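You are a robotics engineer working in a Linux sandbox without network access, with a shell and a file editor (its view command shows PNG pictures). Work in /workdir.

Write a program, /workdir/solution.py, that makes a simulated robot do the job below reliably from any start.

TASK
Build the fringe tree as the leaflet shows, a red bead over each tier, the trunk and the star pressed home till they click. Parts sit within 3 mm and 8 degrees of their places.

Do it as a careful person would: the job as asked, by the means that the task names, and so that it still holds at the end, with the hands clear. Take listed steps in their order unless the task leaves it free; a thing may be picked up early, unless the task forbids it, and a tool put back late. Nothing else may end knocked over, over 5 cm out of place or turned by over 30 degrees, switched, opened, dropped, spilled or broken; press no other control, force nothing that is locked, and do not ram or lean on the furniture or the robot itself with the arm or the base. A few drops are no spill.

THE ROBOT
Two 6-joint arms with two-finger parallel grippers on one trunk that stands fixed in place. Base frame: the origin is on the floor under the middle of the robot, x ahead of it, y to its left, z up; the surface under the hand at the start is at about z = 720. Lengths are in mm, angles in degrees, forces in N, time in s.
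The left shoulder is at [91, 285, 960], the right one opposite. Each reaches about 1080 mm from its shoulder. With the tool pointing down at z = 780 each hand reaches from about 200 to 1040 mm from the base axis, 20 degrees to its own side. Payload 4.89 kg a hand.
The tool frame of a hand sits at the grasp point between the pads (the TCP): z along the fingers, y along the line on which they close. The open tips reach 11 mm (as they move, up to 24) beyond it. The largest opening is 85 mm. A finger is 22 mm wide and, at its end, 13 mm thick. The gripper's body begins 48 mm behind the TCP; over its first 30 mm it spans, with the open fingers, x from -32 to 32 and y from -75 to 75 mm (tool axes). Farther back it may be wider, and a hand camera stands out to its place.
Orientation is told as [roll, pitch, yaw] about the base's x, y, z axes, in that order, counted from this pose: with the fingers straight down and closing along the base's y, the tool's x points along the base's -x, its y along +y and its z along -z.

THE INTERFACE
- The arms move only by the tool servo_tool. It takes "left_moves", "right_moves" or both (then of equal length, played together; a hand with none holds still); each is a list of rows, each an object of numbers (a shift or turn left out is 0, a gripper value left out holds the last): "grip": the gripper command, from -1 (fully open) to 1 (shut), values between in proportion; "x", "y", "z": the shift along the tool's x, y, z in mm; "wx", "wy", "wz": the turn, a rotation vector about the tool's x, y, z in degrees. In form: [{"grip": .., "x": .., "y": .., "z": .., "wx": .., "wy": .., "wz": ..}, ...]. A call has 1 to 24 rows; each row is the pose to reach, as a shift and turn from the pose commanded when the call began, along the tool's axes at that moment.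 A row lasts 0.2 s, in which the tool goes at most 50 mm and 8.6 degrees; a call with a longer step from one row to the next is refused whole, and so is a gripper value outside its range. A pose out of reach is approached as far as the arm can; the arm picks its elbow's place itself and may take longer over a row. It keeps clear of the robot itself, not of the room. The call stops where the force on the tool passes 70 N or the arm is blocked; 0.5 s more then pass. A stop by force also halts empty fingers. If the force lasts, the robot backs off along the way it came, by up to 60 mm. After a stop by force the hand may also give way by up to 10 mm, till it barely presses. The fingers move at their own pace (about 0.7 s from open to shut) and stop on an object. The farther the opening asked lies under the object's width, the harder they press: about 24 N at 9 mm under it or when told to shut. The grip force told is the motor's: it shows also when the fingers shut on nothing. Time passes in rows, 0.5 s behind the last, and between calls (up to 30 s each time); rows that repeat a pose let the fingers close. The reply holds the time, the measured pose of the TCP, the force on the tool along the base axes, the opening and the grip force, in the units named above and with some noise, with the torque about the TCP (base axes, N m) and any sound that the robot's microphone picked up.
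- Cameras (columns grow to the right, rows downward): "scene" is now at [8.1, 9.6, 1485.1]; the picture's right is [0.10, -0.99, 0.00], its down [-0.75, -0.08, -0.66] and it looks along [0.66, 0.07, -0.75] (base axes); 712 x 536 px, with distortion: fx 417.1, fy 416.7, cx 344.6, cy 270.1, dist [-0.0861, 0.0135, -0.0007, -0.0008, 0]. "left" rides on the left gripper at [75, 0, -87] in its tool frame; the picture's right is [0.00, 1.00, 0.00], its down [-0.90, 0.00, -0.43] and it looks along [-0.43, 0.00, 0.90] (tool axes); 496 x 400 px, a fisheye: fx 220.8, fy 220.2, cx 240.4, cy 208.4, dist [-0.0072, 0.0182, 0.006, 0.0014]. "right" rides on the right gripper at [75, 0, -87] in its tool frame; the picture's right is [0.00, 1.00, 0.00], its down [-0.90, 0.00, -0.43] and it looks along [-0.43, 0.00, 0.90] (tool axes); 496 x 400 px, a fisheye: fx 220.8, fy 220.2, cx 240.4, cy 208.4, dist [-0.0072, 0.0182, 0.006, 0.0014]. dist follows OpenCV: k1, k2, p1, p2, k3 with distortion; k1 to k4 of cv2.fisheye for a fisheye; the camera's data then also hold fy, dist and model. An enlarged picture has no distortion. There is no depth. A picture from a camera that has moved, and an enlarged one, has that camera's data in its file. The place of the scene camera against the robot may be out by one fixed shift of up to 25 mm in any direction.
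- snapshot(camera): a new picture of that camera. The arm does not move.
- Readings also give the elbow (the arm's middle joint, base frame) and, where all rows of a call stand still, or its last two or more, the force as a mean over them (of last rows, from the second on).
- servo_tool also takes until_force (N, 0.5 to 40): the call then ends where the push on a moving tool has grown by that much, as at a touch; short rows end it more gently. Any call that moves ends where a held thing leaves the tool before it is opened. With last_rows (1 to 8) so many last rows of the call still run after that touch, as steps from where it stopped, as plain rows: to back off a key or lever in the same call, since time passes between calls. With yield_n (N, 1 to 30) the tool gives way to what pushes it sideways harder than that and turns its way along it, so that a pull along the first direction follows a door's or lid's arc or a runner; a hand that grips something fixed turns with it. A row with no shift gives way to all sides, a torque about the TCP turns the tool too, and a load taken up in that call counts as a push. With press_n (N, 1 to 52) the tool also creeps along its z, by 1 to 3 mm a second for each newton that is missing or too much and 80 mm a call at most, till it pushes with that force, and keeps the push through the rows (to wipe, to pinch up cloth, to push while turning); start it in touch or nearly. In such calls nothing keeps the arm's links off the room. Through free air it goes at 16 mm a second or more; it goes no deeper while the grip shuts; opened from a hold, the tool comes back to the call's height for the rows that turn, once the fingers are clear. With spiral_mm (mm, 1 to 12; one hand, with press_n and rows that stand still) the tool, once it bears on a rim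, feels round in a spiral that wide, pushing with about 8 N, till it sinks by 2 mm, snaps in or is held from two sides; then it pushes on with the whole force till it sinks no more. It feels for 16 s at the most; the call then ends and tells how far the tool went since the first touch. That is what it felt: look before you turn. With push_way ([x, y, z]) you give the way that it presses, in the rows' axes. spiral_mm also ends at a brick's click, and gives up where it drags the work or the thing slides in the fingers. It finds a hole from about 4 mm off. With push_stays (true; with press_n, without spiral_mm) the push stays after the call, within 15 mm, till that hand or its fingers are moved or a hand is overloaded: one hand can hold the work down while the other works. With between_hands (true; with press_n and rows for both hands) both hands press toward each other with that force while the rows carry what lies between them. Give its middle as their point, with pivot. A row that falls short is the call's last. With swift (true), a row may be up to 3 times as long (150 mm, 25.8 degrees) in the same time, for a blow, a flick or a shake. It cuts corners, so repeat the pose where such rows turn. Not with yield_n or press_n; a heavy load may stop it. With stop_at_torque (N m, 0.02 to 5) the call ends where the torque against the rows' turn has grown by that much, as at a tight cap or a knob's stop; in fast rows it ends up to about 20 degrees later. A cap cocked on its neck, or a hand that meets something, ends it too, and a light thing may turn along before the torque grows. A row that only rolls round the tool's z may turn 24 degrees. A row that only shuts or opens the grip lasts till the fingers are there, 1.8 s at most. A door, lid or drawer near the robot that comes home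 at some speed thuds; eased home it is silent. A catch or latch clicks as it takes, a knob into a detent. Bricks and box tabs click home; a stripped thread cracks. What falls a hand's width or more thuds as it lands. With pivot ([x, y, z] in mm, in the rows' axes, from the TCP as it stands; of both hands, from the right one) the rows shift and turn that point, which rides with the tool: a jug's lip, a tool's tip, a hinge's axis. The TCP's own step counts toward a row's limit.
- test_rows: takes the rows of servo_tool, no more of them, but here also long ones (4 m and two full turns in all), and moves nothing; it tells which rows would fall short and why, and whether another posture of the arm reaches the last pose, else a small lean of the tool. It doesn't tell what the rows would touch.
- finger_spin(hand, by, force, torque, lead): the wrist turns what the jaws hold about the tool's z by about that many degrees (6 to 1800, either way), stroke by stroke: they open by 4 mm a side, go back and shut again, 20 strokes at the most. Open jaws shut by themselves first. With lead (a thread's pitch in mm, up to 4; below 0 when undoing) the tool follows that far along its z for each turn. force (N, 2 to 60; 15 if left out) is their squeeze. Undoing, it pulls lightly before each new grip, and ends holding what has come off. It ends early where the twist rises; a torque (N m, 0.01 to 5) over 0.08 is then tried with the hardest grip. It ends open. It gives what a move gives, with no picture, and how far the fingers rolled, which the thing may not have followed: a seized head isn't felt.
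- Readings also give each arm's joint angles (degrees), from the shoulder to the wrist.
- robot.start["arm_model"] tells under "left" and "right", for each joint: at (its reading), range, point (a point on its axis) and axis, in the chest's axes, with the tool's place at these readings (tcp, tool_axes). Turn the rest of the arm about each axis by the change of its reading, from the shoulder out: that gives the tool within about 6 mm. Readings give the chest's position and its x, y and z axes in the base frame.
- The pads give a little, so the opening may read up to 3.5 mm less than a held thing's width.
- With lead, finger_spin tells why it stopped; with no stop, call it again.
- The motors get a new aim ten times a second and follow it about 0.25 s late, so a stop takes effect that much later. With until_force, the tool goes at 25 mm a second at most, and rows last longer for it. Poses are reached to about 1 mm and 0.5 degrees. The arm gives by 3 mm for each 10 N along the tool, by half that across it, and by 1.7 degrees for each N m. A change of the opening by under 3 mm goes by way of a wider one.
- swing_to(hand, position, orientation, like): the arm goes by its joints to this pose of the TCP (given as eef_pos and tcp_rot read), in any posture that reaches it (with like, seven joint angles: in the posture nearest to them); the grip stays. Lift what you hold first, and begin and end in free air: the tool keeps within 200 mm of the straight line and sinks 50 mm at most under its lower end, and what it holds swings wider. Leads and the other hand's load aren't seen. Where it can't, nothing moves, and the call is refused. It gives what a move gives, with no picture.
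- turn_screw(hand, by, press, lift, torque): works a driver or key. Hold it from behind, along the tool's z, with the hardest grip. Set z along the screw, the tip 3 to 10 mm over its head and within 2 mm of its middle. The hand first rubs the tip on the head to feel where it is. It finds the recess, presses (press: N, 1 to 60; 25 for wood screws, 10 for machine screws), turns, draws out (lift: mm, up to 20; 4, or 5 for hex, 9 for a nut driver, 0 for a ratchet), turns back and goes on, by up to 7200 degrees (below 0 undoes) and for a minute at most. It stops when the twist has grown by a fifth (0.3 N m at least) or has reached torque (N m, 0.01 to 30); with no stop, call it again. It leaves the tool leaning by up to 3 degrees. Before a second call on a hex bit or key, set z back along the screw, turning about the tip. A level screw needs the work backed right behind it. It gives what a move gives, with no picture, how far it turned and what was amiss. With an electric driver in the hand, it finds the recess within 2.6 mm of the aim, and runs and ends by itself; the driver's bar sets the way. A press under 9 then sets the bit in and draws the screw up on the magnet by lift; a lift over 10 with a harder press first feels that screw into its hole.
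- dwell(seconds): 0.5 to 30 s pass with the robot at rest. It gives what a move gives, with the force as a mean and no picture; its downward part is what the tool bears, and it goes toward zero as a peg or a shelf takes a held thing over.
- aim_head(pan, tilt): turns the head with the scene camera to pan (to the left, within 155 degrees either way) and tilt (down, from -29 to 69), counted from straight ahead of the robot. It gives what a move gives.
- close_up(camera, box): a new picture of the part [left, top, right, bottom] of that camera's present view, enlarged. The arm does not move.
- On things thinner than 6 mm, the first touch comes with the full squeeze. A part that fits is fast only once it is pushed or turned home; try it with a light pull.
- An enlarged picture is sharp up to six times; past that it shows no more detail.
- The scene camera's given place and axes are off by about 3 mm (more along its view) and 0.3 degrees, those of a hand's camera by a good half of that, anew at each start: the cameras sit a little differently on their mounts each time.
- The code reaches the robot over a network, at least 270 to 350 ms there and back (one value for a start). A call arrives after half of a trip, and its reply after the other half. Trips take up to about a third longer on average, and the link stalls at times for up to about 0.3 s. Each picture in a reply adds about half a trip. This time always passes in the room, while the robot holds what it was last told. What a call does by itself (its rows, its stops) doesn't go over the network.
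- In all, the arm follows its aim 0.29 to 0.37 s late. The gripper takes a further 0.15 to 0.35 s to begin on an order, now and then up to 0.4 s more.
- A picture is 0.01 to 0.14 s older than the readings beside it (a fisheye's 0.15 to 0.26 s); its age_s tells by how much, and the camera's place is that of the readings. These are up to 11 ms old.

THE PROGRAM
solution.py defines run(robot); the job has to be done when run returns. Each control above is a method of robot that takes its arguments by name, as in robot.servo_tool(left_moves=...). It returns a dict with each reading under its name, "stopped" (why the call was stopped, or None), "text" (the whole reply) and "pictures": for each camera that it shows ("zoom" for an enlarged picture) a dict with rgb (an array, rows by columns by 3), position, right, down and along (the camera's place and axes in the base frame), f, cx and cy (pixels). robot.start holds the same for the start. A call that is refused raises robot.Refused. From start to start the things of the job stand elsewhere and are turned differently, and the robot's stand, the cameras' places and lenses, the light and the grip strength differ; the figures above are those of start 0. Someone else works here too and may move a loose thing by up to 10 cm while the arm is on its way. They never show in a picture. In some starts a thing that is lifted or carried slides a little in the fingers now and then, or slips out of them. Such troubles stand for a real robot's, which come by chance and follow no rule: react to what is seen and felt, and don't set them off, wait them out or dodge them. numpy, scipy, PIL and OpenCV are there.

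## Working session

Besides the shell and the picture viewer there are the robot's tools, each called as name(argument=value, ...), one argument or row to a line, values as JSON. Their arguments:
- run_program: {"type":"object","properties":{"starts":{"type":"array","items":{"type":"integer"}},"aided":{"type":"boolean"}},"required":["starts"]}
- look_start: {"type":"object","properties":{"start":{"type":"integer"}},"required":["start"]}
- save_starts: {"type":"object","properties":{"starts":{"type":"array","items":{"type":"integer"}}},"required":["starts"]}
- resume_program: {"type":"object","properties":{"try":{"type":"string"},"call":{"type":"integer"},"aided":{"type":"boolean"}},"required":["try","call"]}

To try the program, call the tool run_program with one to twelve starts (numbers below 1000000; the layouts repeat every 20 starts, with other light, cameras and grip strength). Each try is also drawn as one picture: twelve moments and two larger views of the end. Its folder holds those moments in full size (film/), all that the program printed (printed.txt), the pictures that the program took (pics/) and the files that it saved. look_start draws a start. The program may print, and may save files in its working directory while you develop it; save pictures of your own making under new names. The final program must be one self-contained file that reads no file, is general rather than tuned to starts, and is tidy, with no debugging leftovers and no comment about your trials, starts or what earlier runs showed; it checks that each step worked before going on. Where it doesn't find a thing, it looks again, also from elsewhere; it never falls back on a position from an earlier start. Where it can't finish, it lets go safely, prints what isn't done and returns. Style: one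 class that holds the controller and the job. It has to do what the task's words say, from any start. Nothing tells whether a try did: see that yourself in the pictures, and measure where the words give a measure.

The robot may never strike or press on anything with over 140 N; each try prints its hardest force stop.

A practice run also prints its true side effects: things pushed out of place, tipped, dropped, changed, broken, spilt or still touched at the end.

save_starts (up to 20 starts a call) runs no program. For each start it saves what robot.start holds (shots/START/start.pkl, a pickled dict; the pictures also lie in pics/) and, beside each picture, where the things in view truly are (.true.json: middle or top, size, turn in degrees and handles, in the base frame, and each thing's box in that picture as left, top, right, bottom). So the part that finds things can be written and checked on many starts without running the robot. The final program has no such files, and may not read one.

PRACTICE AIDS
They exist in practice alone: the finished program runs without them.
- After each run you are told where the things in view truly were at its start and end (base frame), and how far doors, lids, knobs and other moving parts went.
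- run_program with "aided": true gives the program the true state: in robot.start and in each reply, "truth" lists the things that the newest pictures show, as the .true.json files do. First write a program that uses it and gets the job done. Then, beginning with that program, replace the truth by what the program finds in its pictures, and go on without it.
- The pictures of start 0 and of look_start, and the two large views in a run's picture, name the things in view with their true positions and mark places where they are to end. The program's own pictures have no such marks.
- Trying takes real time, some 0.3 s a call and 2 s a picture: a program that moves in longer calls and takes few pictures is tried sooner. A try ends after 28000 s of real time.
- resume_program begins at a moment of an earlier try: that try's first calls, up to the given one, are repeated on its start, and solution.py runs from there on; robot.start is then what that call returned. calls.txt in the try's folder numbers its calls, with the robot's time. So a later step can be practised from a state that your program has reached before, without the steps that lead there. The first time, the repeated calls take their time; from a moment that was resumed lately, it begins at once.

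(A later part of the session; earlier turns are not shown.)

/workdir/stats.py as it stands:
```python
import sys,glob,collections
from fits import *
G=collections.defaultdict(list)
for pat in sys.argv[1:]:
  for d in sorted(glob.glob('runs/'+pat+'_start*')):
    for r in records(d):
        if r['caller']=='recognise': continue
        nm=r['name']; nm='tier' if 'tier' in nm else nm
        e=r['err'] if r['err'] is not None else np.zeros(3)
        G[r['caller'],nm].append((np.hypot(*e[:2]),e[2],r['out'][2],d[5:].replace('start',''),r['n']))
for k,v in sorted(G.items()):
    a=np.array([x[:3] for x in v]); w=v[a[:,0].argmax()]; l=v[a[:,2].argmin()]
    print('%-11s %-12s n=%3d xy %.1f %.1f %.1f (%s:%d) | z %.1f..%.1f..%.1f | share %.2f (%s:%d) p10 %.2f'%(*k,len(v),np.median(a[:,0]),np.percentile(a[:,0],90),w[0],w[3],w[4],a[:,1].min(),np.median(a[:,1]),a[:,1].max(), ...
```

```bash
cd /workdir && sed -n 1010,1302p core.py; cat dev.py lg.sh
```

```text
    def shift(self, things):
        """Sets one of some parts down on a free spot, if any grasp gets at one."""
        plan = self.plan_pick(things, least_gap=12) or self.plan_pick(things, steep=True)
        if plan:
            self.shifting = True
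            self.pick(*plan)
            self.source = self.free_spot()
            self.put_back()
            self.survey()

    def make_room(self):
        """Shifts the parts that the tree would hem in, before it is there."""
        things, self.things, self.done = self.things, [], ORDER[:-1]
        hemmed_in = [thing for thing in things if thing['name'] in ('bead', *TIERS)
                     and np.linalg.norm((thing['place'] - self.stand)[:2]) < 220 and not self.plan_pick([thing])]
        self.things, self.done = things, []
        for thing in hemmed_in:
            self.shift([thing])

    def fetch(self, name):
        """Takes up a part; if it lies where the hand cannot lean to it, shifts it first."""
        self.search(name)
        plan = self.plan_pick(self.loose(name))
        if not plan:
            self.shift(self.loose(name))
            plan = self.plan_pick(self.loose(name), least_gap=-HAND_MARGIN)
        if not plan:
            raise RuntimeError('no arm can get at the %s' % name)
        self.shifting = False
        self.pick(*plan)

    def pick(self, target, thing, hand):
        name, width = thing['name'], GRASPS[thing['name']][0]
        self.grasps_tried.append(self.grasp_pose(thing))
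        self.use(hand)
        self.travel(*self.hover_pose(thing), opening=width + 18)
        self.things = [other for other in self.things if other is not target]
        place, tool = self.locate(thing, first=True)
        short = UP * 15 - thing['axes'][:, 0] * 35 if name == 'trunk' else UP * (45 if name == 'star' else 22)
        self.move(place + short, tool)
        place, tool = self.locate(thing, first=False)
        if self.move(place, tool, 20, until_force=5) and np.linalg.norm(self.pose()[0] - place) > 3:
            raise RuntimeError('the fingers met something on their way to the %s' % name)
        self.settle(place, tool, 1)
        self.set_opening(SHUT)
        if not least_width(name) < self.opening() < width + 2.5:
            raise RuntimeError('the fingers missed the %s' % name)
        origin, tool = self.pose()
        self.source = thing
        self.hold(name, thing['place'] + tool[:, 1] * ((origin - thing['place']) @ tool[:, 1]), thing['axes'])
        self.draw_out()

    def draw_out(self):
        """Lifts the held part out of its holder, and takes it out from under the tree's fringe."""
        origin, tool = self.pose()
        away = (self.load()[0] - self.stand) * [1, 1, 0]
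        overlap = max(radius + 85 - np.linalg.norm([x, y] - self.stand[:2])
                      for x, y, radius, _ in self.bulk(self.held[0], *self.load()))
        if self.held[0] in ('trunk', 'star'):
            self.move(origin + UP * (FOOT + 6 if self.held[0] == 'trunk' else 16), tool, 25)
        elif overlap > 0 and len(self.done) > 1:
            self.move(origin + UP * 4 + unit(away) * (overlap + 5), tool, 25, until_force=5)

    def put_back(self):
        """Sets the held part down at its place on the table."""
        place, axes = self.source['place'], self.source['axes']
        self.travel(*self.carrying(place + UP * 40, axes))
        self.lower(place - UP * 3, axes, 15, 4)
        self.let_go()
        self.things.append(self.source)

    def hold(self, name, place, axes):
        origin, tool = self.pose()
        self.held = (name, tool.T @ (place - origin), tool.T @ axes)

    def load(self):
        """The pose of the held part."""
        origin, tool = self.pose()
        return origin + tool @ self.held[1], tool @ self.held[2]

    def carrying(self, place, axes):
        """The tool's pose that gives the held part a pose."""
        tool = axes @ self.held[2].T
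        return place - tool @ self.held[1], tool

    def inspect(self, view):
        """Measures how the part lies in the fingers."""
        name = self.held[0]
        slack = (4, .5, 1.5 if name in ('bead', *TIERS) else 3, 8 if name == 'fallen bead' else .5, 5, .01)
        place, axes, share = self.fit(view, SHAPES[name], *self.load(), slack, 7, (-999, SHOULDER))
        if share < .35:
            raise RuntimeError('the %s is not seen in the fingers' % name)
        self.hold(name, place, axes)

    # ------------------------------------------------------------------ building

    def plan_approach(self, top, seat, back):
        """The level axes in which the held part comes to the tree: at ease, clear and with little turning.

        The trunk and the star come from the side, where the scene camera sees how they are held.
        """
        hand, options = self.hand, []
        eye = self.lenses['scene']['position']
        for azimuth in range(0, 360, 10):
            axes = turned(UP * azimuth)
            poses = [self.carrying(place, axes) for place in (top - axes[:, 0] * back, top, seat)]
            ease = min(self.skeleton(hand, *pose)[1] for pose in poses)
            if ease > 0:
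                gap = min(self.clearance(hand, *poses[0]), self.clearance(hand, *poses[2], target=True) + 12)
                score = min(gap, 20) + 20 * ease
                score -= .02 * abs(self.winding(hand, *poses[0]) - self.winding(hand, *self.pose()))
                if kind(self.held[0]) in ('trunk', 'star'):
                    arm, sight = self.skeleton(hand, *poses[1])[0][len(HAND_BODY):], unit(top - eye)
                    hidden = np.linalg.norm(np.cross(arm[:, :3] - eye, sight), axis=1).min() < 95
                    score -= 40 * abs(axes[:2, 0] @ unit(sight[:2])) + 40 * hidden
                options.append((score, azimuth))
        if not options:
            raise RuntimeError('the %s arm cannot reach the tree' % hand)
        return turned(UP * max(options)[1])

    def on_trunk(self, height):
        return self.stand + UP * (height - FOOT)

    def find_tip(self):
        """Measures the top of the trunk with the hand camera."""
        view = self.zoom(self.hand, self.on_trunk(TRUNK - 15), 40)
        foot, _, share = self.fit(view, treetop(self.done, TRUNK - 75), self.on_trunk(0), LEVEL,
                                  (30, 30, .01, .01, .01, .01), 12, (TRUNK - 74, TRUNK))
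        if share < .45:
            raise RuntimeError('the top of the trunk is not where it was')
        self.stand = foot + UP * FOOT

    def side_view(self, point, half, shape, place):
        """An enlarged scene picture, shifted so that it shows a piece of the tree where that was measured."""
        view = self.zoom('scene', point, half)
        found, _, share = self.fit(view, shape, place, LEVEL, (20, 20, .1, .01, .01, .01), 6)
        if share < .3:
            raise RuntimeError('the scene camera does not see the tree')
        return dict(view, place=view['place'] + place - found)

    def lower(self, place, axes, speed, force):
        """Lowers the held part till it meets a force; returns how far short of the place it is."""
        self.move(*self.carrying(place, axes), speed, until_force=force)
        return self.load()[0][2] - place[2]

    def work_down(self, height, axes, speed, force):
        """Lowers the held part along the trunk, feeling round where it catches; tells whether it got down."""
        name, place, frame = self.held
        for angle in (None, None, 0, 180, 90, 270, 45, 225, 135, 315):
            if angle is not None:
                self.held = (name, place + self.pose()[1].T @ turned(UP * angle) @ [1.2, 0, 0], frame)
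                self.move(*self.carrying(np.r_[self.stand[:2], self.load()[0][2] + 2.5], axes), 20)
            if self.lower(self.on_trunk(height), axes, speed, force) < 3.5:
                return True
        return False

    def press(self, force, **options):
        """Presses the held part straight down."""
        way = self.pose()[1].T @ -UP
        self.play([self.pose()] * 8, press_n=force, push_way=[float(value) for value in way], **options)

    def let_go(self):
        name = self.held[0]
        self.held = None
        self.set_opening(GRASPS[name][0] + 16)
        place, tool = self.pose()
        self.move(place - tool[:, 2] * 70, speed=100)

    def push_home(self, mouth, depth, axes):
        """Leads the held part into or onto its mate and presses it till it clicks."""
        name = self.held[0]
        self.clicked = False
        if self.lower(mouth + UP * 3, axes, 25, 5) < 2.5:
            self.settle(*self.carrying(mouth + UP * 3, axes))
        if self.lower(mouth - UP * 6, axes, 8, 5) > 3 and not self.clicked:
            self.press(8, spiral_mm=4)
        if not self.clicked and self.load()[0][2] < mouth[2] - 3:
            self.lower(mouth - UP * (depth + 2), axes, 10, 7)
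            for force in (12, 20, 30):
                if not self.clicked:
                    self.press(force)
        if not self.clicked:
            self.move(*self.carrying(mouth + UP * 20, axes), 25)
            raise RuntimeError('the %s did not click home' % name)
        self.press(10)

    def plant_trunk(self):
        axes = self.plan_approach(self.stand + UP * 25, self.on_trunk(0), 60)
        self.travel(*self.carrying(self.stand + UP * 25 - axes[:, 0] * 60, axes))
        view = self.zoom(self.hand, self.stand, 85)
        stand, _, share = self.fit(view, SHAPES['stand'], self.stand, LEVEL, (40, 40, .01, .01, .01, .01), 25)
        if share < .4:
            raise RuntimeError('the stand is not where it was')
        self.stand = stand
        self.move(*self.carrying(stand + UP * 20, axes), 80)
        self.inspect(self.side_view(stand + UP * 85, 125, SHAPES['stand'], stand))
        self.push_home(stand, FOOT, axes)

    def thread(self):
        """Leads a tier or a bead down the trunk till it rests on the stack."""
        name = self.held[0]
        radius, skirt = (TIERS[name][0], TIERS[name][1] - HUB) if name in TIERS else (20, 0)
        seat, overhang = stack_top(self.done), max(-GRASPS[name][3], 0)
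        over, back = TRUNK + skirt + 18, 60 + radius * .75
        axes = self.plan_approach(self.on_trunk(over), self.on_trunk(seat), back)
        self.travel(*self.carrying(self.on_trunk(over) - axes[:, 0] * back, axes))
        size, centre = self.framing(name)
        self.inspect(self.zoom(self.hand, self.load()[0] + UP * centre, size + 8))
        self.find_tip()
        way = [self.pose()] + [self.carrying(self.on_trunk(height), axes) for height in (over, TRUNK + 4)]
        self.play(self.line(*way[:2], 100) + self.line(*way[1:], 60) + way[-1:])
        self.settle(*way[-1])
        seated = (self.lower(self.on_trunk(SHOULDER + 3), axes, 12, 4) < 4
                  and self.work_down(SHOULDER - 6, axes, 8, 6)
                  and self.work_down(seat + overhang + 5, axes, 25, 8)
                  and .5 < self.lower(self.on_trunk(seat - 5), axes, 7, 4) < 10 + overhang)
        if not seated:
            self.move(*self.carrying(self.on_trunk(over), axes), 25)
            raise RuntimeError('the %s did not reach its seat' % name)

    def crown(self):
        back = 85 if self.held[0] == 'star' else 130
        axes = self.plan_approach(self.on_trunk(TRUNK + 18), self.on_trunk(SHOULDER), back)
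        self.travel(*self.carrying(self.on_trunk(TRUNK + 18) - axes[:, 0] * back, axes))
        self.find_tip()
        self.move(*self.carrying(self.on_trunk(TRUNK + 18), axes), 80)
        self.inspect(self.side_view(self.on_trunk(TRUNK + 25), 60, treetop(self.done), self.on_trunk(0)))
        self.push_home(self.on_trunk(TRUNK), TRUNK - SHOULDER, axes)

    def sits(self, parts):
        """Whether the last of some parts is on its seat: the trunk and the star by their click, the rest by sight."""
        if parts[-1] in ('trunk', 'star'):
            return self.clicked
        view = self.zoom('scene', self.on_trunk(stack_top(parts)), 100)
        return self.fit(view, treetop(parts)[2:], self.on_trunk(0), LEVEL, (3, 3, 1, .01, .01, .01), 5)[2] > .42

    def tick_off(self, name):
        self.done.append(name)
        self.attempts, self.grasps_tried, self.clicked = 0, [], False

    def step_back(self):
        """Opens fingers that have shut without their part, and parks the arm."""
        if not self.held and self.state[self.hand + '_finger_force'] > 5:
            self.set_opening(self.opening() + 25)
        self.park()

    def mount(self, name):
        """One attempt at the next part, from whatever state the last one left.

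        A part that is still in the hand is offered again at once, then after a look round, and then put back.
        """
        if not (self.held and self.attempts % 3 == 1):
            self.step_back()
            self.find_tree()
            if not self.attempts and len(self.done) > 1 and not self.sits(self.done):
                raise RuntimeError('the %s is not seen on its seat' % self.done.pop())
            if self.attempts and not self.held and self.sits(self.done + [name]):
                self.tick_off(name)
                return
            self.survey()
        if self.held and (self.shifting or self.attempts % 3 == 0):
            self.put_back()
        if not self.held:
            if not self.done and self.attempts < 3:
                self.make_room()
            self.fetch(name)
        {'trunk': self.plant_trunk, 'star': self.crown}.get(name, self.thread)()
        self.tick_off(name)
        self.let_go()

    def attempt(self, step, *arguments):
        try:
            step(*arguments)
        except (RuntimeError, self.robot.Refused) as trouble:
            print(trouble)
            self.attempts += 1

    def build(self):
        while not self.calibrated and self.attempts < ATTEMPTS:
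            self.attempt(self.prepare)
        while self.done != ORDER and self.attempts < ATTEMPTS:
            self.attempt(self.mount, ORDER[len(self.done)])
        for release in (self.put_back, self.let_go):
            if self.held:
                self.attempt(release)
        self.attempt(self.step_back)
        if self.done != ORDER:
            print('not mounted:', ', '.join(ORDER[len(self.done):]))


def run(robot):
    FringeTree(robot).build()


# ---------------------------------------------------------------- development wrapper
import pickle, sys, traceback, re, random, time as _time
_log = open('log.txt', 'w', buffering=1)
_NM = {'spacer bead': 'bead', 'tree trunk': 'trunk', 'wooden star': 'star', 'tree stand': 'stand'}
DROPS = {}
PEEK = False


def _r(v, n=1):
    return np.round(np.asarray(v, float), n).tolist()


def _centre(name, p, ax):
    z = HUB - TIERS[name][1] / 2 if name in TIERS else {'bead': 7.5, 'trunk': 106, 'star': 29.5, 'stand': -23}[kind(name)]
    return p + ax[:, 2] * z


class Dev(FringeTree):
    count = 0
    nfit = 0
    nzoom = -1
    depth = 0
    dropped = ()

    def log(self, *a):
        print('%4d %6.1f' % (self.count, self.state.get('time', 0)), ' ' * self.depth, *a, file=_log)

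    def call(self, control, **arguments):
        self.count += 1
        reply = super().call(control, **arguments)
        h = self.hand
        extra = [l for l in reply['text'].split('\n') if not re.match(r'(time|left|right|chest|head|truth)', l) and l.strip()]
        opts = {k: v for k, v in arguments.items() if not k.endswith('_moves') and k != 'push_way'}
        n = len(arguments.get(h + '_moves', []))
        if control == 'servo_tool':
            self.log('  servo', h[0], n, opts or '', _r(self.state[h + '_eef_pos']), 'F', _r(self.state[h + '_ft_force']),
                     'w', self.state[h + '_gripper_width'], self.state[h + '_finger_force'], re.sub(r'stopped in row (\d+) \(\w+ hand\): the force on the tool changed.*', r'TOUCH \1', '|'.join(extra))[:400])
        elif control not in ('close_up', 'snapshot'):
            self.log('  ', control, opts, '|'.join(extra)[:400])
        return reply

    def travel(self, place, axes, opening=None):
        if DROPS and self.held and not self.shifting and len(self.done) not in self.dropped:
            self.dropped += (len(self.done),)
            rnd = random.Random(int(self.robot.start['right_eef_pos'][0] * 10) * 100 + len(self.done))
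            if rnd.random() < DROPS.get(kind(self.held[0]), 0):
                rows = self.rows_for(self.route(place, axes, 130)[:22])
                k = rnd.randint(1, max(1, len(rows) - 3))
                rows[min(k, len(rows) - 1)]['grip'] = 1 - (GRASPS[self.held[0]][0] + 25) / 42.5
                self.held = None
                self.call('servo_tool', **{self.hand + '_moves': rows})
                raise RuntimeError('DROP')
        return super().travel(place, axes, opening)

    def draw_out(self):
        if self.held[0] == 'bead' and PEEK:
            view = self.zoom(self.hand, self.load()[0] + UP * 7, 22)
            p, ax, share = FringeTree.fit(self, view, SHAPES['bead'], *self.load(), (4, .5, 1.5, .5, 5, .01), 7)
            self.log('CLOSED', _r(self.load()[1].T @ (p - self.load()[0])), _r(turn_of(self.load()[1].T @ ax)), round(share, 2))
        super().draw_out()

    def zoom(self, camera, *a):
        view = super().zoom(camera, *a)
        self.nzoom += 1
        return dict(view, index=self.nzoom)

    def fit(self, view, shape, place, axes, *a):
        p, ax, share = super().fit(view, shape, place, axes, *a)
        self.nfit += 1
        msg = ''
        truth = self.state.get('truth')
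        f = sys._getframe(1)
        caller = f.f_code.co_name
        name = f.f_locals['name'] if caller in ('measure', 'inspect') else 'stand' if shape is SHAPES['stand'] else 'trunk'
        if caller == 'measure':
            caller = f.f_back.f_code.co_name
        t = err = None
        if truth:
            truth = truth['things'] if isinstance(truth, dict) else truth
            c = [t for t in truth if _NM.get(t['name'], t['name'].replace(' fringe', '')) == name.replace('fallen ', '')]
            if c:
                t = min(c, key=lambda t: np.linalg.norm(t['centre'] - _centre(name, p, ax)))
                err = _centre(name, p, ax) - t['centre']
                msg = 'ERR %s tilt %.0f/%s' % (_r(err), tilt_of(ax), t['tilt'])
        if caller != 'recognise':
            self.log('FIT', self.nfit, caller, name, _r(p), 'moved', _r(axes.T @ (p - place)), 'turn', _r(turn_of(axes.T @ ax)), 'share %.2f' % share, msg)
        else:
            self.tried.append((share, self.nfit, name, msg))
        with open('fits.pkl', 'ab') as f:
            pickle.dump(dict(view={k: v for k, v in view.items() if k not in ('rgb', 'tones', 'unlike')}, grey=self.grey[view['camera']], n=self.nfit, call=self.count,
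                             caller=caller, name=name, shape=shape if shape is not SHAPES.get(name) else None, args=(place, axes, *a), out=(p, ax, share), truth=t, err=err, table=self.table), f)
        return p, ax, share

    def recognise(self, view, point, names):
        self.tried = []
        t0 = _time.process_time()
        out = super().recognise(view, point, names)
        best = {}
        for x in sorted(self.tried):
            best[x[2]] = x
        self.log('REC', kind(names[0]), view['camera'], _r(point[:2], 0), '->', out and out['name'], '%.1fs' % (_time.process_time() - t0),
                 '; '.join('%.2f #%d %s %s' % (*x[:3], x[3] * (i == 0)) for i, x in enumerate(sorted(best.values())[::-1][:2])))
        return out


def _trace(name):
    inner = getattr(FringeTree, name)

    def method(self, *a, **k):
        self.log(name, *[x for x in a if isinstance(x, (str, int, float))])
        self.depth += 1
        try:
            out = inner(self, *a, **k)
        except Exception as e:
            if name in ('mount', 'prepare'):
                self.log('!!', name, *a, repr(e))
            raise
        finally:
            self.depth -= 1
        if name == 'survey':
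            self.log('things', ' '.join('%s%s' % (t['name'].replace(' tier', ''), tuple(int(x) for x in t['place'][:2])) for t in self.things), 'stand', None if self.stand is None else _r(self.stand))
        if name in ('calibrate', 'prepare'):
            self.log('mount', {c: _r(e, 2) for c, e in self.mount_error.items()}, 'stand', _r(self.stand, 2))
        if name == 'plan_pick' and out:
            self.log('->', k or '', out[1]['name'], _r(out[1]['place']), out[2], 'az %.0f' % azimuth_of(self.grasp_pose(out[1])[1]), 'gap %.0f' % self.access(out[2], out[1], out[0])[0])
        if name == 'free_spot':
            self.log('->', _r(out['place']), _r(out['axes'][:, 2]))
        if name in ('inspect', 'pick') and self.held:
            self.log('held', _r(self.held[1]), 'tilt %.1f' % tilt_of(self.load()[1]))
        if name in ('lower', 'sits'):
            self.log('->', out if not isinstance(out, float) else round(out, 2), 'load', _r(self.load()[0]) if self.held else None)
        return out
    setattr(Dev, name, method)


for _n in ('prepare mount survey calibrate plan_pick make_room shift free_spot pick inspect lower push_home let_go put_back sits').split():
    _trace(_n)


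def run(robot):
    job = Dev(robot)
    try:
        job.build()
    except Exception:
        job.log(traceback.format_exc())
        print(traceback.format_exc()[-300:])
    job.log('END', len(job.done), _time.process_time())
#!/bin/bash
# lg.sh dir from to
sed -E 's/(left|right) joints allow a turn about the tool.s z of: \[[^]]*\]\|?//g' $1/log.txt | grep -v '^ *File\|\^\^\|~~~' | awk -v a=${2:-0} -v b=${3:-99999} '($1+0>=a && $1+0<=b)' | cut -c1-${W:-300}
```

```bash
cd /workdir && grep -H '!!' runs/020_*/log.txt | cut -c1-200; echo; python stats.py 020 | tail -40
```

```text
runs/020_start41/log.txt: 226  480.6   !! mount bead RuntimeError('the bead is not where it was')
runs/020_start43/log.txt: 176  378.0   !! mount medium tier RuntimeError('the medium tier did not reach its seat')
runs/020_start46/log.txt: 193  392.6   !! mount bead RuntimeError('the bead is not where it was')
runs/020_start48/log.txt: 302  637.6   !! mount star RuntimeError('the star slipped out of the fingers')

find_tip    trunk        n=133 xy 0.8 1.5 2.6 (020_43:114) | z 0.3..0.7..0.9 | share 0.57 (020_42:161) p10 0.73
find_tree   trunk        n=148 xy 1.5 2.9 599.7 (020_50:38) | z 0.3..0.7..16.9 | share 0.64 (020_44:122) p10 0.71
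inspect     bead         n= 60 xy 0.8 1.3 1.7 (020_52:103) | z -0.9..0.7..3.4 | share 0.62 (020_47:135) p10 0.83
inspect     fallen star  n=  1 xy 1.0 1.0 1.0 (020_48:175) | z 1.3..1.3..1.3 | share 0.85 (020_48:175) p10 0.85
inspect     star         n= 11 xy 0.6 0.9 1.0 (020_46:156) | z 0.7..1.9..2.3 | share 0.89 (020_44:148) p10 0.89
inspect     tier         n= 61 xy 0.9 1.4 1.8 (020_42:107) | z 0.1..1.1..2.1 | share 0.44 (020_40:122) p10 0.54
inspect     trunk        n= 12 xy 0.8 1.2 1.4 (020_52:87) | z 0.8..1.4..3.1 | share 0.93 (020_49:90) p10 0.95
locate      bead         n=126 xy 0.8 1.4 69.3 (020_41:136) | z 0.8..1.2..1.5 | share 0.00 (020_41:136) p10 0.71
locate      fallen star  n=  2 xy 1.3 1.5 1.5 (020_48:172) | z 0.4..0.4..0.5 | share 0.77 (020_48:172) p10 0.79
locate      star         n= 24 xy 0.7 1.0 1.5 (020_52:168) | z 0.8..1.2..1.4 | share 0.80 (020_47:140) p10 0.84
locate      tier         n=120 xy 0.8 1.4 1.9 (020_42:105) | z 0.3..0.8..1.4 | share 0.87 (020_50:125) p10 0.93
locate      trunk        n= 24 xy 0.6 1.1 1.5 (020_43:81) | z 0.3..0.7..0.9 | share 0.74 (020_46:77) p10 0.82
plant_trunk stand        n= 12 xy 0.8 1.5 1.7 (020_43:83) | z 0.3..0.7..0.9 | share 0.77 (020_50:72) p10 0.79
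side_view   stand        n= 12 xy 0.8 1.2 1.6 (020_43:84) | z 0.3..0.7..0.9 | share 0.94 (020_43:84) p10 0.94
side_view   trunk        n= 12 xy 1.7 2.4 2.9 (020_46:155) | z 0.3..0.7..0.9 | share 0.76 (020_49:162) p10 0.78
sight_stand stand        n=120 xy 2.2 12.3 18.5 (020_48:48) | z -18.2..-2.5..5.1 | share 0.95 (020_44:38) p10 0.99
sits        trunk        n=122 xy 1.3 2.1 2.8 (020_46:151) | z 0.4..0.8..1.2 | share 0.00 (020_41:138) p10 0.83
```

```bash
cd /workdir && for d in runs/020_*; do echo $d; grep -E 'CLOSED|inspect bead' $d/log.txt | sed -E 's/FIT [0-9]+ inspect bead \[[^]]*\]//; s/ERR.*//' | cut -c1-120 | paste - - | sed -E 's/ +/ /g'; done
```

```text
runs/020_start40
 109 219.8 CLOSED [1.0, 0.6, -1.2] [-0.2, -3.0, -0.0] 0.9	 111 224.9 moved [0.6, 0.7, -0.1] turn [-0.2, -2.3, -0.0] share 0.94 
 155 316.4 CLOSED [1.7, 0.6, -1.7] [-0.2, -3.4, -0.0] 0.81	 157 321.7 moved [0.6, 0.6, 0.4] turn [-0.2, -1.6, 0.0] share 0.92 
 205 419.0 CLOSED [0.7, -0.2, -0.9] [-0.1, -2.3, -0.0] 0.81	 207 424.9 moved [0.0, -0.0, -0.4] turn [-0.1, -1.6, -0.0] share 1.00 
 251 512.1 CLOSED [1.7, 0.6, -1.9] [-0.1, -3.3, -0.0] 0.83	 253 517.1 moved [0.9, 0.7, 0.2] turn [-0.1, -1.8, 0.0] share 0.86 
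 297 603.9 CLOSED [1.4, 0.8, -1.0] [-0.1, -3.8, -0.0] 0.76	 299 610.0 moved [0.2, 0.6, 0.0] turn [-0.1, -2.2, 0.0] share 0.84 
runs/020_start41
 100 204.9 CLOSED [0.5, 0.2, -0.8] [-0.0, 0.5, -0.0] 0.57	 102 209.7 moved [0.1, 0.5, 0.9] turn [-0.2, -0.8, -0.0] share 0.94 
 142 297.3 CLOSED [0.2, 0.2, -1.1] [-0.1, -2.6, 0.0] 0.93	 144 302.9 moved [-0.5, 0.1, -0.0] turn [-0.1, -2.2, -0.0] share 1.00 
 185 393.0 CLOSED [0.8, -0.5, -0.9] [0.2, -2.3, 0.0] 0.91	 187 399.8 moved [0.5, -0.1, -0.0] turn [0.1, -2.1, 0.0] share 0.99 
 240 506.6 CLOSED [1.2, -0.4, -1.5] [-0.1, -3.1, -0.0] 0.91	 243 515.8 moved [0.8, -0.3, -0.2] turn [-0.2, -2.5, -0.0] share 0.93 
 289 613.7 CLOSED [1.1, 0.1, -1.0] [0.0, -3.2, -0.0] 0.77	 291 620.0 moved [0.3, 0.1, 0.4] turn [0.0, -1.7, -0.0] share 0.92 
runs/020_start42
 105 220.2 CLOSED [3.5, 0.5, -2.6] [-0.2, -5.8, -0.0] 0.76	 107 224.8 moved [2.5, 0.3, -1.1] turn [-0.1, -4.1, -0.0] share 0.98 
 150 316.7 CLOSED [1.1, 0.1, -1.6] [-0.1, -2.8, -0.0] 0.9	 152 323.2 moved [0.9, -0.1, -0.8] turn [0.1, -2.9, 0.0] share 0.96 
 195 411.0 CLOSED [1.1, -0.5, 0.6] [0.1, -6.8, 0.0] 0.8	 197 416.8 moved [0.9, -0.5, 0.2] turn [0.1, -3.1, 0.0] share 0.96 
 237 499.2 CLOSED [1.2, -0.8, -1.1] [0.1, -2.6, 0.0] 0.89	 240 508.1 moved [1.4, 0.0, -0.5] turn [-0.0, -2.7, 0.0] share 0.99 
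 283 598.0 CLOSED [1.3, 0.3, -1.3] [-0.1, -3.0, 0.0] 0.74	 286 607.3 moved [1.0, 0.3, 0.0] turn [-0.1, -2.3, -0.0] share 0.86 
runs/020_start43
 105 213.7 CLOSED [1.3, -0.4, -1.9] [0.2, -2.3, 0.0] 0.87	 108 222.1 moved [0.5, -0.4, -0.5] turn [0.2, -2.1, 0.0] share 0.91 
 149 314.7 CLOSED [0.8, -0.2, -0.3] [0.2, -2.7, 0.0] 0.79	 151 320.1 moved [0.7, -0.1, -0.3] turn [0.3, -2.1, 0.0] share 0.87 
 197 421.9 CLOSED [0.4, -0.0, -0.3] [0.1, -2.5, 0.0] 0.81	 199 428.3 moved [0.3, -0.2, -0.2] turn [0.1, -2.2, 0.0] share 0.89 
 240 515.1 CLOSED [0.5, -0.1, -1.1] [0.1, -2.0, 0.0] 0.87	 242 520.9 moved [0.1, 0.1, -0.0] turn [0.1, -2.1, 0.0] share 0.91 
 285 608.9 CLOSED [0.9, 0.3, -0.9] [-0.0, -1.4, 0.0] 0.96	 288 618.9 moved [0.4, 0.4, 0.1] turn [-0.0, -2.1, 0.0] share 0.97 
runs/020_start44
 102 209.8 CLOSED [1.0, 0.5, -1.0] [-0.1, -2.4, 0.0] 0.84	 104 215.1 moved [1.1, 0.6, 0.2] turn [0.0, -2.3, 0.0] share 0.89 
 145 307.4 CLOSED [1.2, 0.6, -0.6] [-0.2, -2.8, -0.0] 0.89	 148 315.4 moved [0.8, 0.3, 0.5] turn [-0.2, -2.5, -0.0] share 0.90 
 190 405.6 CLOSED [0.9, 0.5, -0.1] [-0.1, -2.3, -0.0] 0.91	 193 413.8 moved [1.5, 1.0, 0.7] turn [-0.2, -2.6, -0.0] share 0.92 
 238 514.3 CLOSED [0.2, -0.2, 0.4] [0.1, -2.1, 0.0] 0.87	 241 522.4 moved [-2.0, -0.1, 2.4] turn [-0.1, -0.9, 0.0] share 0.96 
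 282 608.8 CLOSED [0.3, 0.8, -0.5] [-0.1, -2.4, -0.0] 0.79	 284 615.5 moved [-0.9, 0.7, 1.4] turn [-0.1, 0.9, -0.0] share 0.89 
runs/020_start45
 103 210.6 CLOSED [-0.7, 0.3, 0.1] [-0.1, -2.1, 0.0] 0.91	 105 215.7 moved [-1.3, 0.3, 0.9] turn [0.1, -1.3, -0.0] share 0.84 
 150 314.6 CLOSED [0.7, -0.0, -0.0] [-0.1, -0.9, 0.0] 0.68	 152 320.2 moved [-0.4, -0.3, 0.8] turn [-0.0, 0.7, -0.0] share 0.68 
 195 410.9 CLOSED [0.3, 0.3, 0.4] [-0.1, -1.4, -0.0] 0.77	 197 416.5 moved [-0.1, -0.1, 0.7] turn [-0.0, 1.5, 0.0] share 0.63 
 245 522.6 CLOSED [0.6, -0.2, 0.1] [0.1, -2.1, -0.0] 0.87	 248 532.6 moved [0.7, 0.6, -0.3] turn [-0.2, -3.0, -0.0] share 0.92 
 292 623.6 CLOSED [0.5, -0.1, -0.4] [-0.1, -2.4, 0.0] 0.89	 295 634.1 moved [0.8, 0.3, -0.6] turn [-0.2, -3.4, -0.0] share 0.90 
runs/020_start46
 103 203.9 CLOSED [1.5, -0.4, -1.0] [-0.2, -2.0, -0.0] 0.95	 105 208.8 moved [0.4, -0.4, 1.0] turn [-0.1, -0.4, -0.0] share 0.90 
 152 305.3 CLOSED [0.8, -0.3, -1.5] [0.0, -3.4, 0.0] 0.91	 154 311.5 moved [0.3, -0.5, -0.2] turn [0.0, -2.3, -0.0] share 0.96 
 207 418.1 CLOSED [1.2, -0.5, -1.2] [-0.0, -2.9, 0.0] 0.92	 209 423.1 moved [-0.0, -0.8, 1.0] turn [-0.0, -0.2, 0.0] share 0.91 
 253 517.0 CLOSED [-0.4, 0.2, -1.2] [-0.2, -2.4, -0.0] 0.93	 255 523.5 moved [-0.4, -0.2, 0.1] turn [-0.1, -1.9, -0.0] share 0.97 
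 304 620.7 CLOSED [1.0, 0.4, -1.1] [-0.1, -2.8, -0.0] 0.92	 307 628.5 moved [0.4, -0.3, -0.3] turn [0.1, -2.1, 0.0] share 0.99 
runs/020_start47
 105 210.7 CLOSED [0.7, -0.5, -0.1] [0.0, -2.8, -0.0] 0.91	 107 216.0 moved [0.5, -0.4, 0.7] turn [0.0, -2.1, 0.0] share 0.98 
 153 313.7 CLOSED [-0.0, -0.2, 0.8] [-0.0, 0.8, 0.0] 0.66	 155 319.2 moved [0.1, -0.7, 2.7] turn [0.1, -4.3, -0.0] share 0.75 
 199 411.4 CLOSED [1.4, -0.2, -2.1] [0.1, -4.7, 0.0] 0.9	 201 416.9 moved [0.1, -0.2, 0.8] turn [0.0, -2.3, -0.0] share 0.92 
 247 519.0 CLOSED [0.7, -0.4, 0.4] [0.1, -2.6, 0.0] 0.95	 249 525.2 moved [0.5, -0.4, 1.1] turn [0.0, -1.4, -0.0] share 0.97 
 295 614.3 CLOSED [1.0, -0.1, -0.5] [0.0, -3.8, 0.0] 0.76	 297 620.3 moved [-0.2, -0.4, 0.8] turn [0.1, 1.1, -0.0] share 0.62 
runs/020_start48
 102 202.3 CLOSED [0.4, 0.7, 0.5] [-0.1, -0.6, -0.0] 0.81	 104 207.4 moved [0.1, 1.0, 0.4] turn [0.0, 0.1, -0.0] share 0.70 
 144 295.3 CLOSED [1.2, 1.0, -0.7] [-0.2, -2.8, -0.0] 0.76	 146 301.2 moved [0.5, 0.9, 0.1] turn [0.0, -1.2, -0.0] share 0.91 
 187 387.2 CLOSED [4.0, 0.2, -1.0] [0.1, -3.7, 0.0] 0.84	 189 392.4 moved [4.0, 0.1, -0.1] turn [-0.0, -3.8, 0.0] share 0.87 
 232 488.8 CLOSED [1.1, -0.4, -1.1] [0.1, -2.3, 0.0] 0.91	 234 495.1 moved [1.0, 0.5, -0.0] turn [0.0, -3.3, 0.0] share 0.84 
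 278 582.3 CLOSED [0.8, 0.4, 2.1] [-0.0, -5.8, 0.0] 0.67	 281 591.1 moved [0.4, 0.1, 1.9] turn [0.0, 0.3, 0.0] share 0.91 
runs/020_start49
 106 215.7 CLOSED [1.4, 0.9, 2.3] [-0.2, -4.3, -0.0] 0.67	 108 220.8 moved [-0.8, 0.3, 2.0] turn [-0.1, 3.4, 0.0] share 0.89 
 155 321.5 CLOSED [0.9, -0.0, -0.8] [-0.0, -3.2, -0.0] 0.9	 157 326.4 moved [1.1, 0.2, 0.1] turn [-0.1, -3.6, -0.0] share 0.93 
 207 429.5 CLOSED [0.9, 0.1, -0.2] [0.0, -2.0, 0.0] 0.93	 210 438.9 moved [1.2, -0.4, 0.2] turn [0.1, -2.4, 0.0] share 0.95 
 257 535.0 CLOSED [1.9, 0.6, -1.8] [-0.1, -4.9, 0.0] 0.77	 260 544.2 moved [1.0, 0.5, -0.3] turn [-0.1, -2.6, 0.0] share 0.90 
 305 634.1 CLOSED [-1.3, 0.6, -0.8] [-0.1, -0.9, 0.0] 0.79	 307 640.1 moved [-2.4, 0.3, 1.3] turn [-0.2, 0.7, 0.0] share 0.94 
runs/020_start50
 113 222.4 CLOSED [0.8, -0.2, -0.1] [-0.1, -2.4, 0.0] 0.92	 115 227.4 moved [1.0, 0.1, -1.2] turn [-0.2, -4.3, -0.0] share 0.94 
 166 332.8 CLOSED [0.6, -0.2, 2.5] [0.0, -5.7, 0.0] 0.83	 168 337.9 moved [1.1, -0.7, 0.3] turn [-0.1, -2.1, -0.0] share 0.91 
 212 428.4 CLOSED [-0.1, -0.3, -0.7] [0.1, 1.5, -0.0] 0.49	 214 433.6 moved [0.2, -0.1, -0.4] turn [0.1, -3.8, 0.0] share 0.96 
 265 532.1 CLOSED [1.1, -0.4, -1.3] [0.0, -3.4, 0.0] 0.48	 267 537.5 moved [0.5, -0.3, -0.4] turn [0.1, -3.6, 0.0] share 0.95 
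 318 635.1 CLOSED [1.1, -0.5, -0.2] [-0.1, -3.0, -0.0] 0.76	 320 641.5 moved [1.7, -0.3, -1.1] turn [-0.1, -4.5, -0.0] share 0.99 
runs/020_start52
 61 111.4 CLOSED [0.2, -0.7, 0.3] [0.1, -1.7, -0.0] 0.79	 123 256.6 CLOSED [0.7, -0.3, 0.6] [-0.1, -0.9, 0.0] 0.72
 125 261.4 moved [0.3, -0.3, 1.0] turn [0.1, -0.7, -0.0] share 0.95 	 170 352.9 CLOSED [0.6, -0.0, 2.4] [0.0, -5.1, 0.0] 0.77
 172 357.9 moved [-0.1, -0.1, 1.4] turn [-0.0, 2.7, 0.0] share 0.72 	 216 449.2 CLOSED [4.6, -0.1, -0.6] [-0.0, -2.7, -0.0] 0.95
 218 454.7 moved [4.0, -0.0, 1.0] turn [-0.2, -1.0, 0.0] share 0.90 	 261 539.5 CLOSED [0.6, 0.6, -0.1] [-0.1, -2.6, 0.0] 0.9
 263 546.0 moved [-0.2, 0.3, 0.8] turn [-0.0, -2.1, 0.0] share 0.94 	 306 630.6 CLOSED [0.1, -0.3, -0.1] [-0.1, -0.3, -0.0] 0.82
 308 635.8 moved [0.4, -0.1, 2.4] turn [0.1, -4.7, 0.0] share 0.86 	
```

```bash
cd /workdir && W=190 ./lg.sh runs/020_start43 158 192; echo ------; W=190 ./lg.sh runs/020_start48 292 330
```

```text
 158  337.9      servo l 1  [658.3, -46.3, 871.8] F [0.4, 0.4, -0.7] w 36.8 0.0 
 159  340.0      servo l 5  [624.7, -5.6, 918.5] F [0.0, -0.2, 0.9] w 36.8 0.0 
 159  340.0  mount medium tier
 160  345.6     servo l 20  [600.8, 569.1, 1199.3] F [-0.2, -0.7, 0.2] w 36.8 0.1 
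 161  345.6   FIT 109 find_tree trunk [668.8, -56.1, 742.5] moved [2.7, -0.7, -0.0] turn [0.0, -0.0, 0.0] share 0.72 ERR [1.8, -0.1, 0.5] tilt 0/0
 161  345.6   sits
 162  345.6    FIT 110 sits trunk [667.8, -55.4, 742.8] moved [1.7, -0.1, 0.3] turn [-0.0, 0.0, -0.0] share 0.84 ERR [0.8, 0.6, 0.8] tilt 0/0
 162  345.6   -> True load None
 162  345.6   survey
 163  345.6   things smallest(481, -384) medium(496, -152) small(832, -87) bead(532, 294) bead(588, 228) bead(625, 376) star(715, -366) stand [666.1, -55.3, 766.5]
 163  345.6   plan_pick
 163  345.6   ->  medium tier [496.6, -152.3, 748.5] right az 130 gap 38
 163  345.6   pick right
 164  353.6      servo r 16  [519.7, -179.6, 885.6] F [-0.2, -0.3, 0.3] w 43.9 0.1 
 165  353.6    FIT 111 locate medium tier [498.4, -151.3, 748.5] moved [-0.4, -2.0, 0.0] turn [-0.0, -0.0, -0.0] share 0.94 ERR [1.5, -0.3, 0.5] tilt 0/0
 166  356.4      servo r 5  [506.2, -160.6, 797.9] F [0.0, 0.7, 0.3] w 43.9 0.0 
 167  356.4    FIT 112 locate medium tier [498.2, -150.8, 748.5] moved [0.6, -0.2, 0.0] turn [0.0, 0.0, 0.0] share 0.96 ERR [1.2, 0.2, 0.5] tilt 0/0
 168  359.6      servo r 7 {'until_force': 5} [505.3, -158.5, 775.5] F [-1.0, 0.1, -0.1] w 43.9 0.0 
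 169  361.4      servo r 1  [505.9, -158.3, 775.5] F [0.2, -0.4, 0.2] w 24.0 26.4 
 169  361.4   held [-13.8, 0.0, 25.5] tilt 0.1
 170  366.8     servo r 18  [719.4, -149.3, 1026.4] F [0.5, 0.3, 0.2] w 24.0 26.4 
 171  366.8   inspect
 171  366.8    FIT 113 inspect medium tier [715.1, -139.8, 1000.2] moved [-0.3, -1.0, 0.7] turn [0.2, 1.2, -0.0] share 0.70 ERR [1.2, 0.1, 1.2] tilt 1/0
 171  366.8   held [-13.4, 1.0, 24.8] tilt 1.2
 172  366.8   FIT 114 find_tip trunk [669.0, -57.6, 742.5] moved [2.9, -2.3, -0.0] turn [-0.0, 0.0, 0.0] share 0.88 ERR [2.0, -1.6, 0.5] tilt 0/0
 173  371.1     servo r 10  [672.8, -67.5, 985.4] F [-0.1, -0.8, -0.4] w 24.0 26.8 
 174  372.5     servo r 2  [673.2, -67.4, 984.4] F [0.4, -1.2, 0.2] w 24.0 26.5 
 174  372.5   lower 12 4
 175  374.6      servo r 6 {'until_force': 4} [674.0, -67.0, 978.5] F [-0.5, 0.4, 0.1] w 24.0 26.7 TOUCH 6
 175  374.6   -> 5.38 load [669.7, -57.1, 952.4]
 176  378.0     servo r 11  [673.7, -68.1, 1026.5] F [0.0, 0.3, 0.0] w 24.0 26.7 
 176  378.0   !! mount medium tier RuntimeError('the medium tier did not reach its seat')
 176  378.0  mount medium tier
 177  381.3     servo r 8  [721.3, -151.3, 1027.2] F [0.0, 0.3, 0.7] w 24.0 26.1 
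 178  381.3   inspect
 178  381.3    FIT 115 inspect medium tier [717.0, -141.0, 1001.5] moved [0.0, -0.3, 0.2] turn [0.1, 0.0, 0.0] share 0.75 ERR [1.0, -0.0, 1.5] tilt 0/2
 178  381.3   held [-13.2, 1.4, 24.7] tilt 0.2
 179  381.3   FIT 116 find_tip trunk [667.7, -55.1, 742.5] moved [-1.3, 2.6, -0.0] turn [-0.0, -0.0, -0.0] share 0.95 ERR [0.7, 0.9, 0.5] tilt 0/0
 180  385.6     servo r 10  [671.7, -65.1, 984.1] F [-0.8, 0.1, 0.6] w 24.0 26.5 
 180  385.6   lower 12 4
 181  387.9      servo r 6 {'until_force': 4} [672.1, -64.9, 972.6] F [-0.1, 0.4, 0.8] w 24.0 26.9 
 181  387.9   -> -0.19 load [668.0, -54.6, 946.8]
 181  387.9   lower 8 6
 182  390.3      servo r 7 {'until_force': 6} [672.1, -64.9, 963.2] F [0.5, -0.7, 0.0] w 24.0 26.8 
 182  390.3   -> -0.54 load [667.8, -54.6, 937.5]
 182  390.3   lower 25 8
 183  394.7      servo r 16 {'until_force': 8} [671.9, -65.4, 891.6] F [0.4, -0.2, 0.0] w 24.0 26.5 
 183  394.7   -> 0.33 load [667.7, -55.1, 865.8]
 183  394.7   lower 7 4
 184  396.9      servo r 9 {'until_force': 4} [672.4, -65.5, 887.3] F [-0.6, -0.5, 0.8] w 24.0 26.7 TOUCH 7
 184  396.9   -> 6.03 load [668.2, -55.2, 861.5]
 184  396.9   let_go
 185  398.5      servo r 1  [672.3, -65.5, 887.4] F [0.1, -0.5, -0.4] w 41.3 0.0 
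 186  400.5      servo r 5  [699.1, -112.6, 930.7] F [-0.4, -0.9, 0.1] w 41.3 0.0 
 186  400.5  mount bead
 187  405.3     servo r 16  [599.0, -568.6, 1202.5] F [0.0, -0.5, 0.4] w 41.3 0.1 
 188  405.3   FIT 117 find_tree trunk [669.2, -56.1, 742.5] moved [1.5, -1.1, -0.0] turn [0.0, -0.0, 0.0] share 0.77 ERR [2.2, -0.1, 0.5] tilt 0/0
 188  405.3   sits
 189  405.3    FIT 118 sits trunk [668.8, -55.5, 742.7] moved [1.1, -0.4, 0.2] turn [0.0, 0.0, 0.0] share 0.89 ERR [1.8, 0.5, 0.7] tilt 0/0
 189  405.3   -> True load None
 189  405.3   survey
 190  405.3   things smallest(481, -384) small(832, -87) bead(532, 294) bead(588, 228) bead(625, 376) star(715, -366) stand [667.7, -55.1, 766.5]
 190  405.3   plan_pick
 190  405.3   ->  bead [532.9, 294.4, 720.5] left az -70 gap 29
 190  405.3   pick left
 191  413.6      servo l 14  [519.8, 328.5, 855.2] F [0.9, 0.3, 0.3] w 39.0 0.0 
 192  413.6    FIT 119 locate bead [533.6, 291.4, 720.5] moved [3.1, -0.4, -0.0] turn [-0.0, -0.0, 0.0] share 0.78 ERR [-0.4, 1.4, 1.0] tilt 0/0
 192  413.6    REC bead left [534.0, 291.0] -> bead 0.6s 0.79 #120 bead ERR [-0.4, 1.4, 1.0] tilt 0/0; 0.64 #123 fallen bead 
------
 292  616.1   FIT 156 find_tree trunk [598.7, 72.8, 742.8] moved [1.9, -0.2, -0.0] turn [0.0, -0.0, -0.0] share 0.71 ERR [1.7, 0.8, 0.8] tilt 0/0
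 292  616.1   sits
 293  616.1    FIT 157 sits trunk [597.9, 73.0, 743.0] moved [1.1, 0.1, 0.2] turn [0.0, 0.0, 0.0] share 0.86 ERR [0.9, 1.0, 1.0] tilt 0/0
 293  616.1   -> True load None
 293  616.1   survey
 294  616.1   things star(605, -241) stand [596.8, 73.0, 766.8]
 294  616.1   plan_pick
 294  616.1   ->  star [605.6, -241.2, 750.8] right az 73 gap 32
 294  616.1   pick right
 295  622.7      servo r 13  [595.7, -277.0, 904.5] F [-0.7, -0.2, -0.6] w 30.3 0.1 
 296  622.7    FIT 158 locate star [604.3, -238.6, 750.8] moved [2.1, 2.0, -0.0] turn [-0.0, 0.0, -0.3] share 0.84 ERR [0.2, -0.6, 1.3] tilt 0/0
 297  625.2      servo r 4  [601.0, -248.9, 838.3] F [1.1, -0.9, 0.0] w 30.3 0.1 
 298  625.2    FIT 159 locate star [603.8, -238.9, 750.8] moved [-0.4, 0.4, -0.0] turn [0.1, -0.0, -0.1] share 0.92 ERR [-0.3, -0.9, 1.3] tilt 0/0
 299  629.4      servo r 13 {'until_force': 5} [601.0, -249.9, 793.5] F [0.4, -0.5, 0.2] w 30.3 0.1 
 300  631.0      servo r 1  [600.9, -249.9, 793.4] F [-0.7, 0.5, 0.7] w 12.1 33.4 
 301  633.0      servo r 5  [600.1, -249.8, 809.3] F [-0.8, 0.6, 0.0] w 12.1 33.1 
 301  633.0   held [-25.4, 0.0, 36.0] tilt 0.1
 302  637.6     servo r 16  [614.9, -29.8, 1008.8] F [0.2, -1.2, 0.4] w 0.0 24.1 heard: thud|stopped in row 16 (right hand): the held thing left the tool; the commanded pose is now the measu
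 302  637.6   !! mount star RuntimeError('the star slipped out of the fingers')
 302  637.6  mount star
 303  639.2     servo r 1  [614.9, -30.1, 1008.5] F [0.3, 0.4, -0.9] w 25.0 0.0 
 304  644.0     servo r 17  [598.9, -570.8, 1199.3] F [-1.3, 0.3, 0.5] w 25.0 0.0 
 305  644.0   FIT 160 find_tree trunk [598.6, 72.9, 742.8] moved [1.8, -0.1, -0.0] turn [0.0, -0.0, -0.0] share 0.74 ERR [1.6, 0.9, 0.8] tilt 0/0
 305  644.0   sits
 305  644.0   -> False load None
 305  644.0   survey
 307  644.0    REC star scene [681.0, -161.0] -> fallen star 2.2s 0.91 #166 fallen star ERR [2.7, -2.3, 0.6] tilt 92/92; 0.27 #161 star 
 307  644.0   things fallen star(714, -184) stand [596.8, 73.0, 766.8]
 307  644.0   plan_pick
 307  644.0   ->  fallen star [715.0, -184.6, 728.7] right az 131 gap 7
 307  644.0   pick right
 308  653.4      servo r 17  [684.5, -151.5, 852.8] F [0.1, -0.9, -1.1] w 71.7 0.1 
 309  653.4    FIT 171 locate fallen star [713.1, -183.0, 728.5] moved [0.0, 0.4, 2.4] turn [-0.1, 0.1, -0.0] share 0.91 ERR [0.8, -0.8, 0.5] tilt 92/92
 310  656.1      servo r 5  [684.6, -149.6, 766.0] F [-1.0, -0.7, 0.9] w 71.7 0.0 
 311  656.1    FIT 172 locate fallen star [713.2, -183.5, 728.5] moved [0.1, 0.2, -0.4] turn [0.1, 0.1, 0.1] share 0.77 ERR [0.9, -1.2, 0.4] tilt 92/92
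 312  659.2      servo r 7 {'until_force': 5} [684.8, -150.3, 744.1] F [-0.2, 0.2, 0.3] w 71.7 0.1 
 313  661.7      servo r 1  [684.7, -150.4, 743.6] F [0.2, -0.6, -0.5] w 53.1 32.7 
 313  661.7   held [-32.0, -0.0, 33.4] tilt 92.1
 314  666.4     servo r 17  [623.4, -71.4, 1016.4] F [-1.0, -0.5, 0.0] w 53.1 32.6 
 315  666.4   FIT 173 find_tip trunk [596.5, 72.4, 742.8] moved [-0.3, -0.6, 0.0] turn [0.0, -0.0, 0.0] share 0.86 ERR [-0.5, 0.4, 0.8] tilt 0/0
 316  670.0     servo r 10  [599.4, 56.9, 1015.4] F [-0.4, 0.0, 0.4] w 53.1 32.8 
 317  670.0   FIT 174 side_view trunk [598.3, 72.8, 742.8] moved [1.8, 0.4, 0.0] turn [0.0, 0.0, -0.0] share 0.85 ERR [1.3, 0.8, 0.8] tilt 0/0
 317  670.0   inspect
 317  670.0    FIT 175 inspect fallen star [596.8, 71.8, 973.8] moved [-1.4, 0.0, 1.6] turn [0.0, 0.6, 0.0] share 0.85 ERR [0.6, -0.8, 1.3] tilt 1/0
 317  670.0   held [-31.1, -0.0, 31.4] tilt 0.8
 317  670.0   push_home 10.5
 317  670.0    lower 25 5
 318  672.8       servo r 5 {'until_force': 5} [599.3, 56.4, 999.8] F [0.8, -0.5, 0.1] w 53.1 33.1 
 318  672.8    -> 0.72 load [596.3, 72.1, 958.5]
 318  672.8    lower 8 5
 319  675.4       servo r 8 {'until_force': 5} [599.1, 56.3, 989.8] F [0.6, 0.6, -0.1] w 53.1 32.4 
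 319  675.4    -> -0.45 load [596.5, 71.6, 948.4]
 319  675.4    lower 10 7
 320  677.4       servo r 5 {'until_force': 7} [599.9, 56.4, 986.2] F [0.1, -0.3, 0.9] w 53.1 33.0 heard: snap|TOUCH 5
 320  677.4    -> 2.67 load [597.2, 72.3, 945.0]
 321  680.0      servo r 8 {'press_n': 10} [599.9, 56.3, 986.0] F [-1.3, 0.1, 9.2] w 53.1 32.7 
 321  680.0   let_go
 322  682.0      servo r 1  [599.9, 56.1, 986.0] F [0.6, -0.2, 0.6] w 70.1 0.0 
 323  684.0      servo r 5  [611.3, -6.3, 1010.5] F [-0.9, -0.2, -0.1] w 70.1 0.1 
 324  689.0    servo r 18  [598.3, -569.7, 1199.6] F [0.1, 0.2, -0.1] w 70.1 0.0 
 324  689.0  END 12 78.770180514
```

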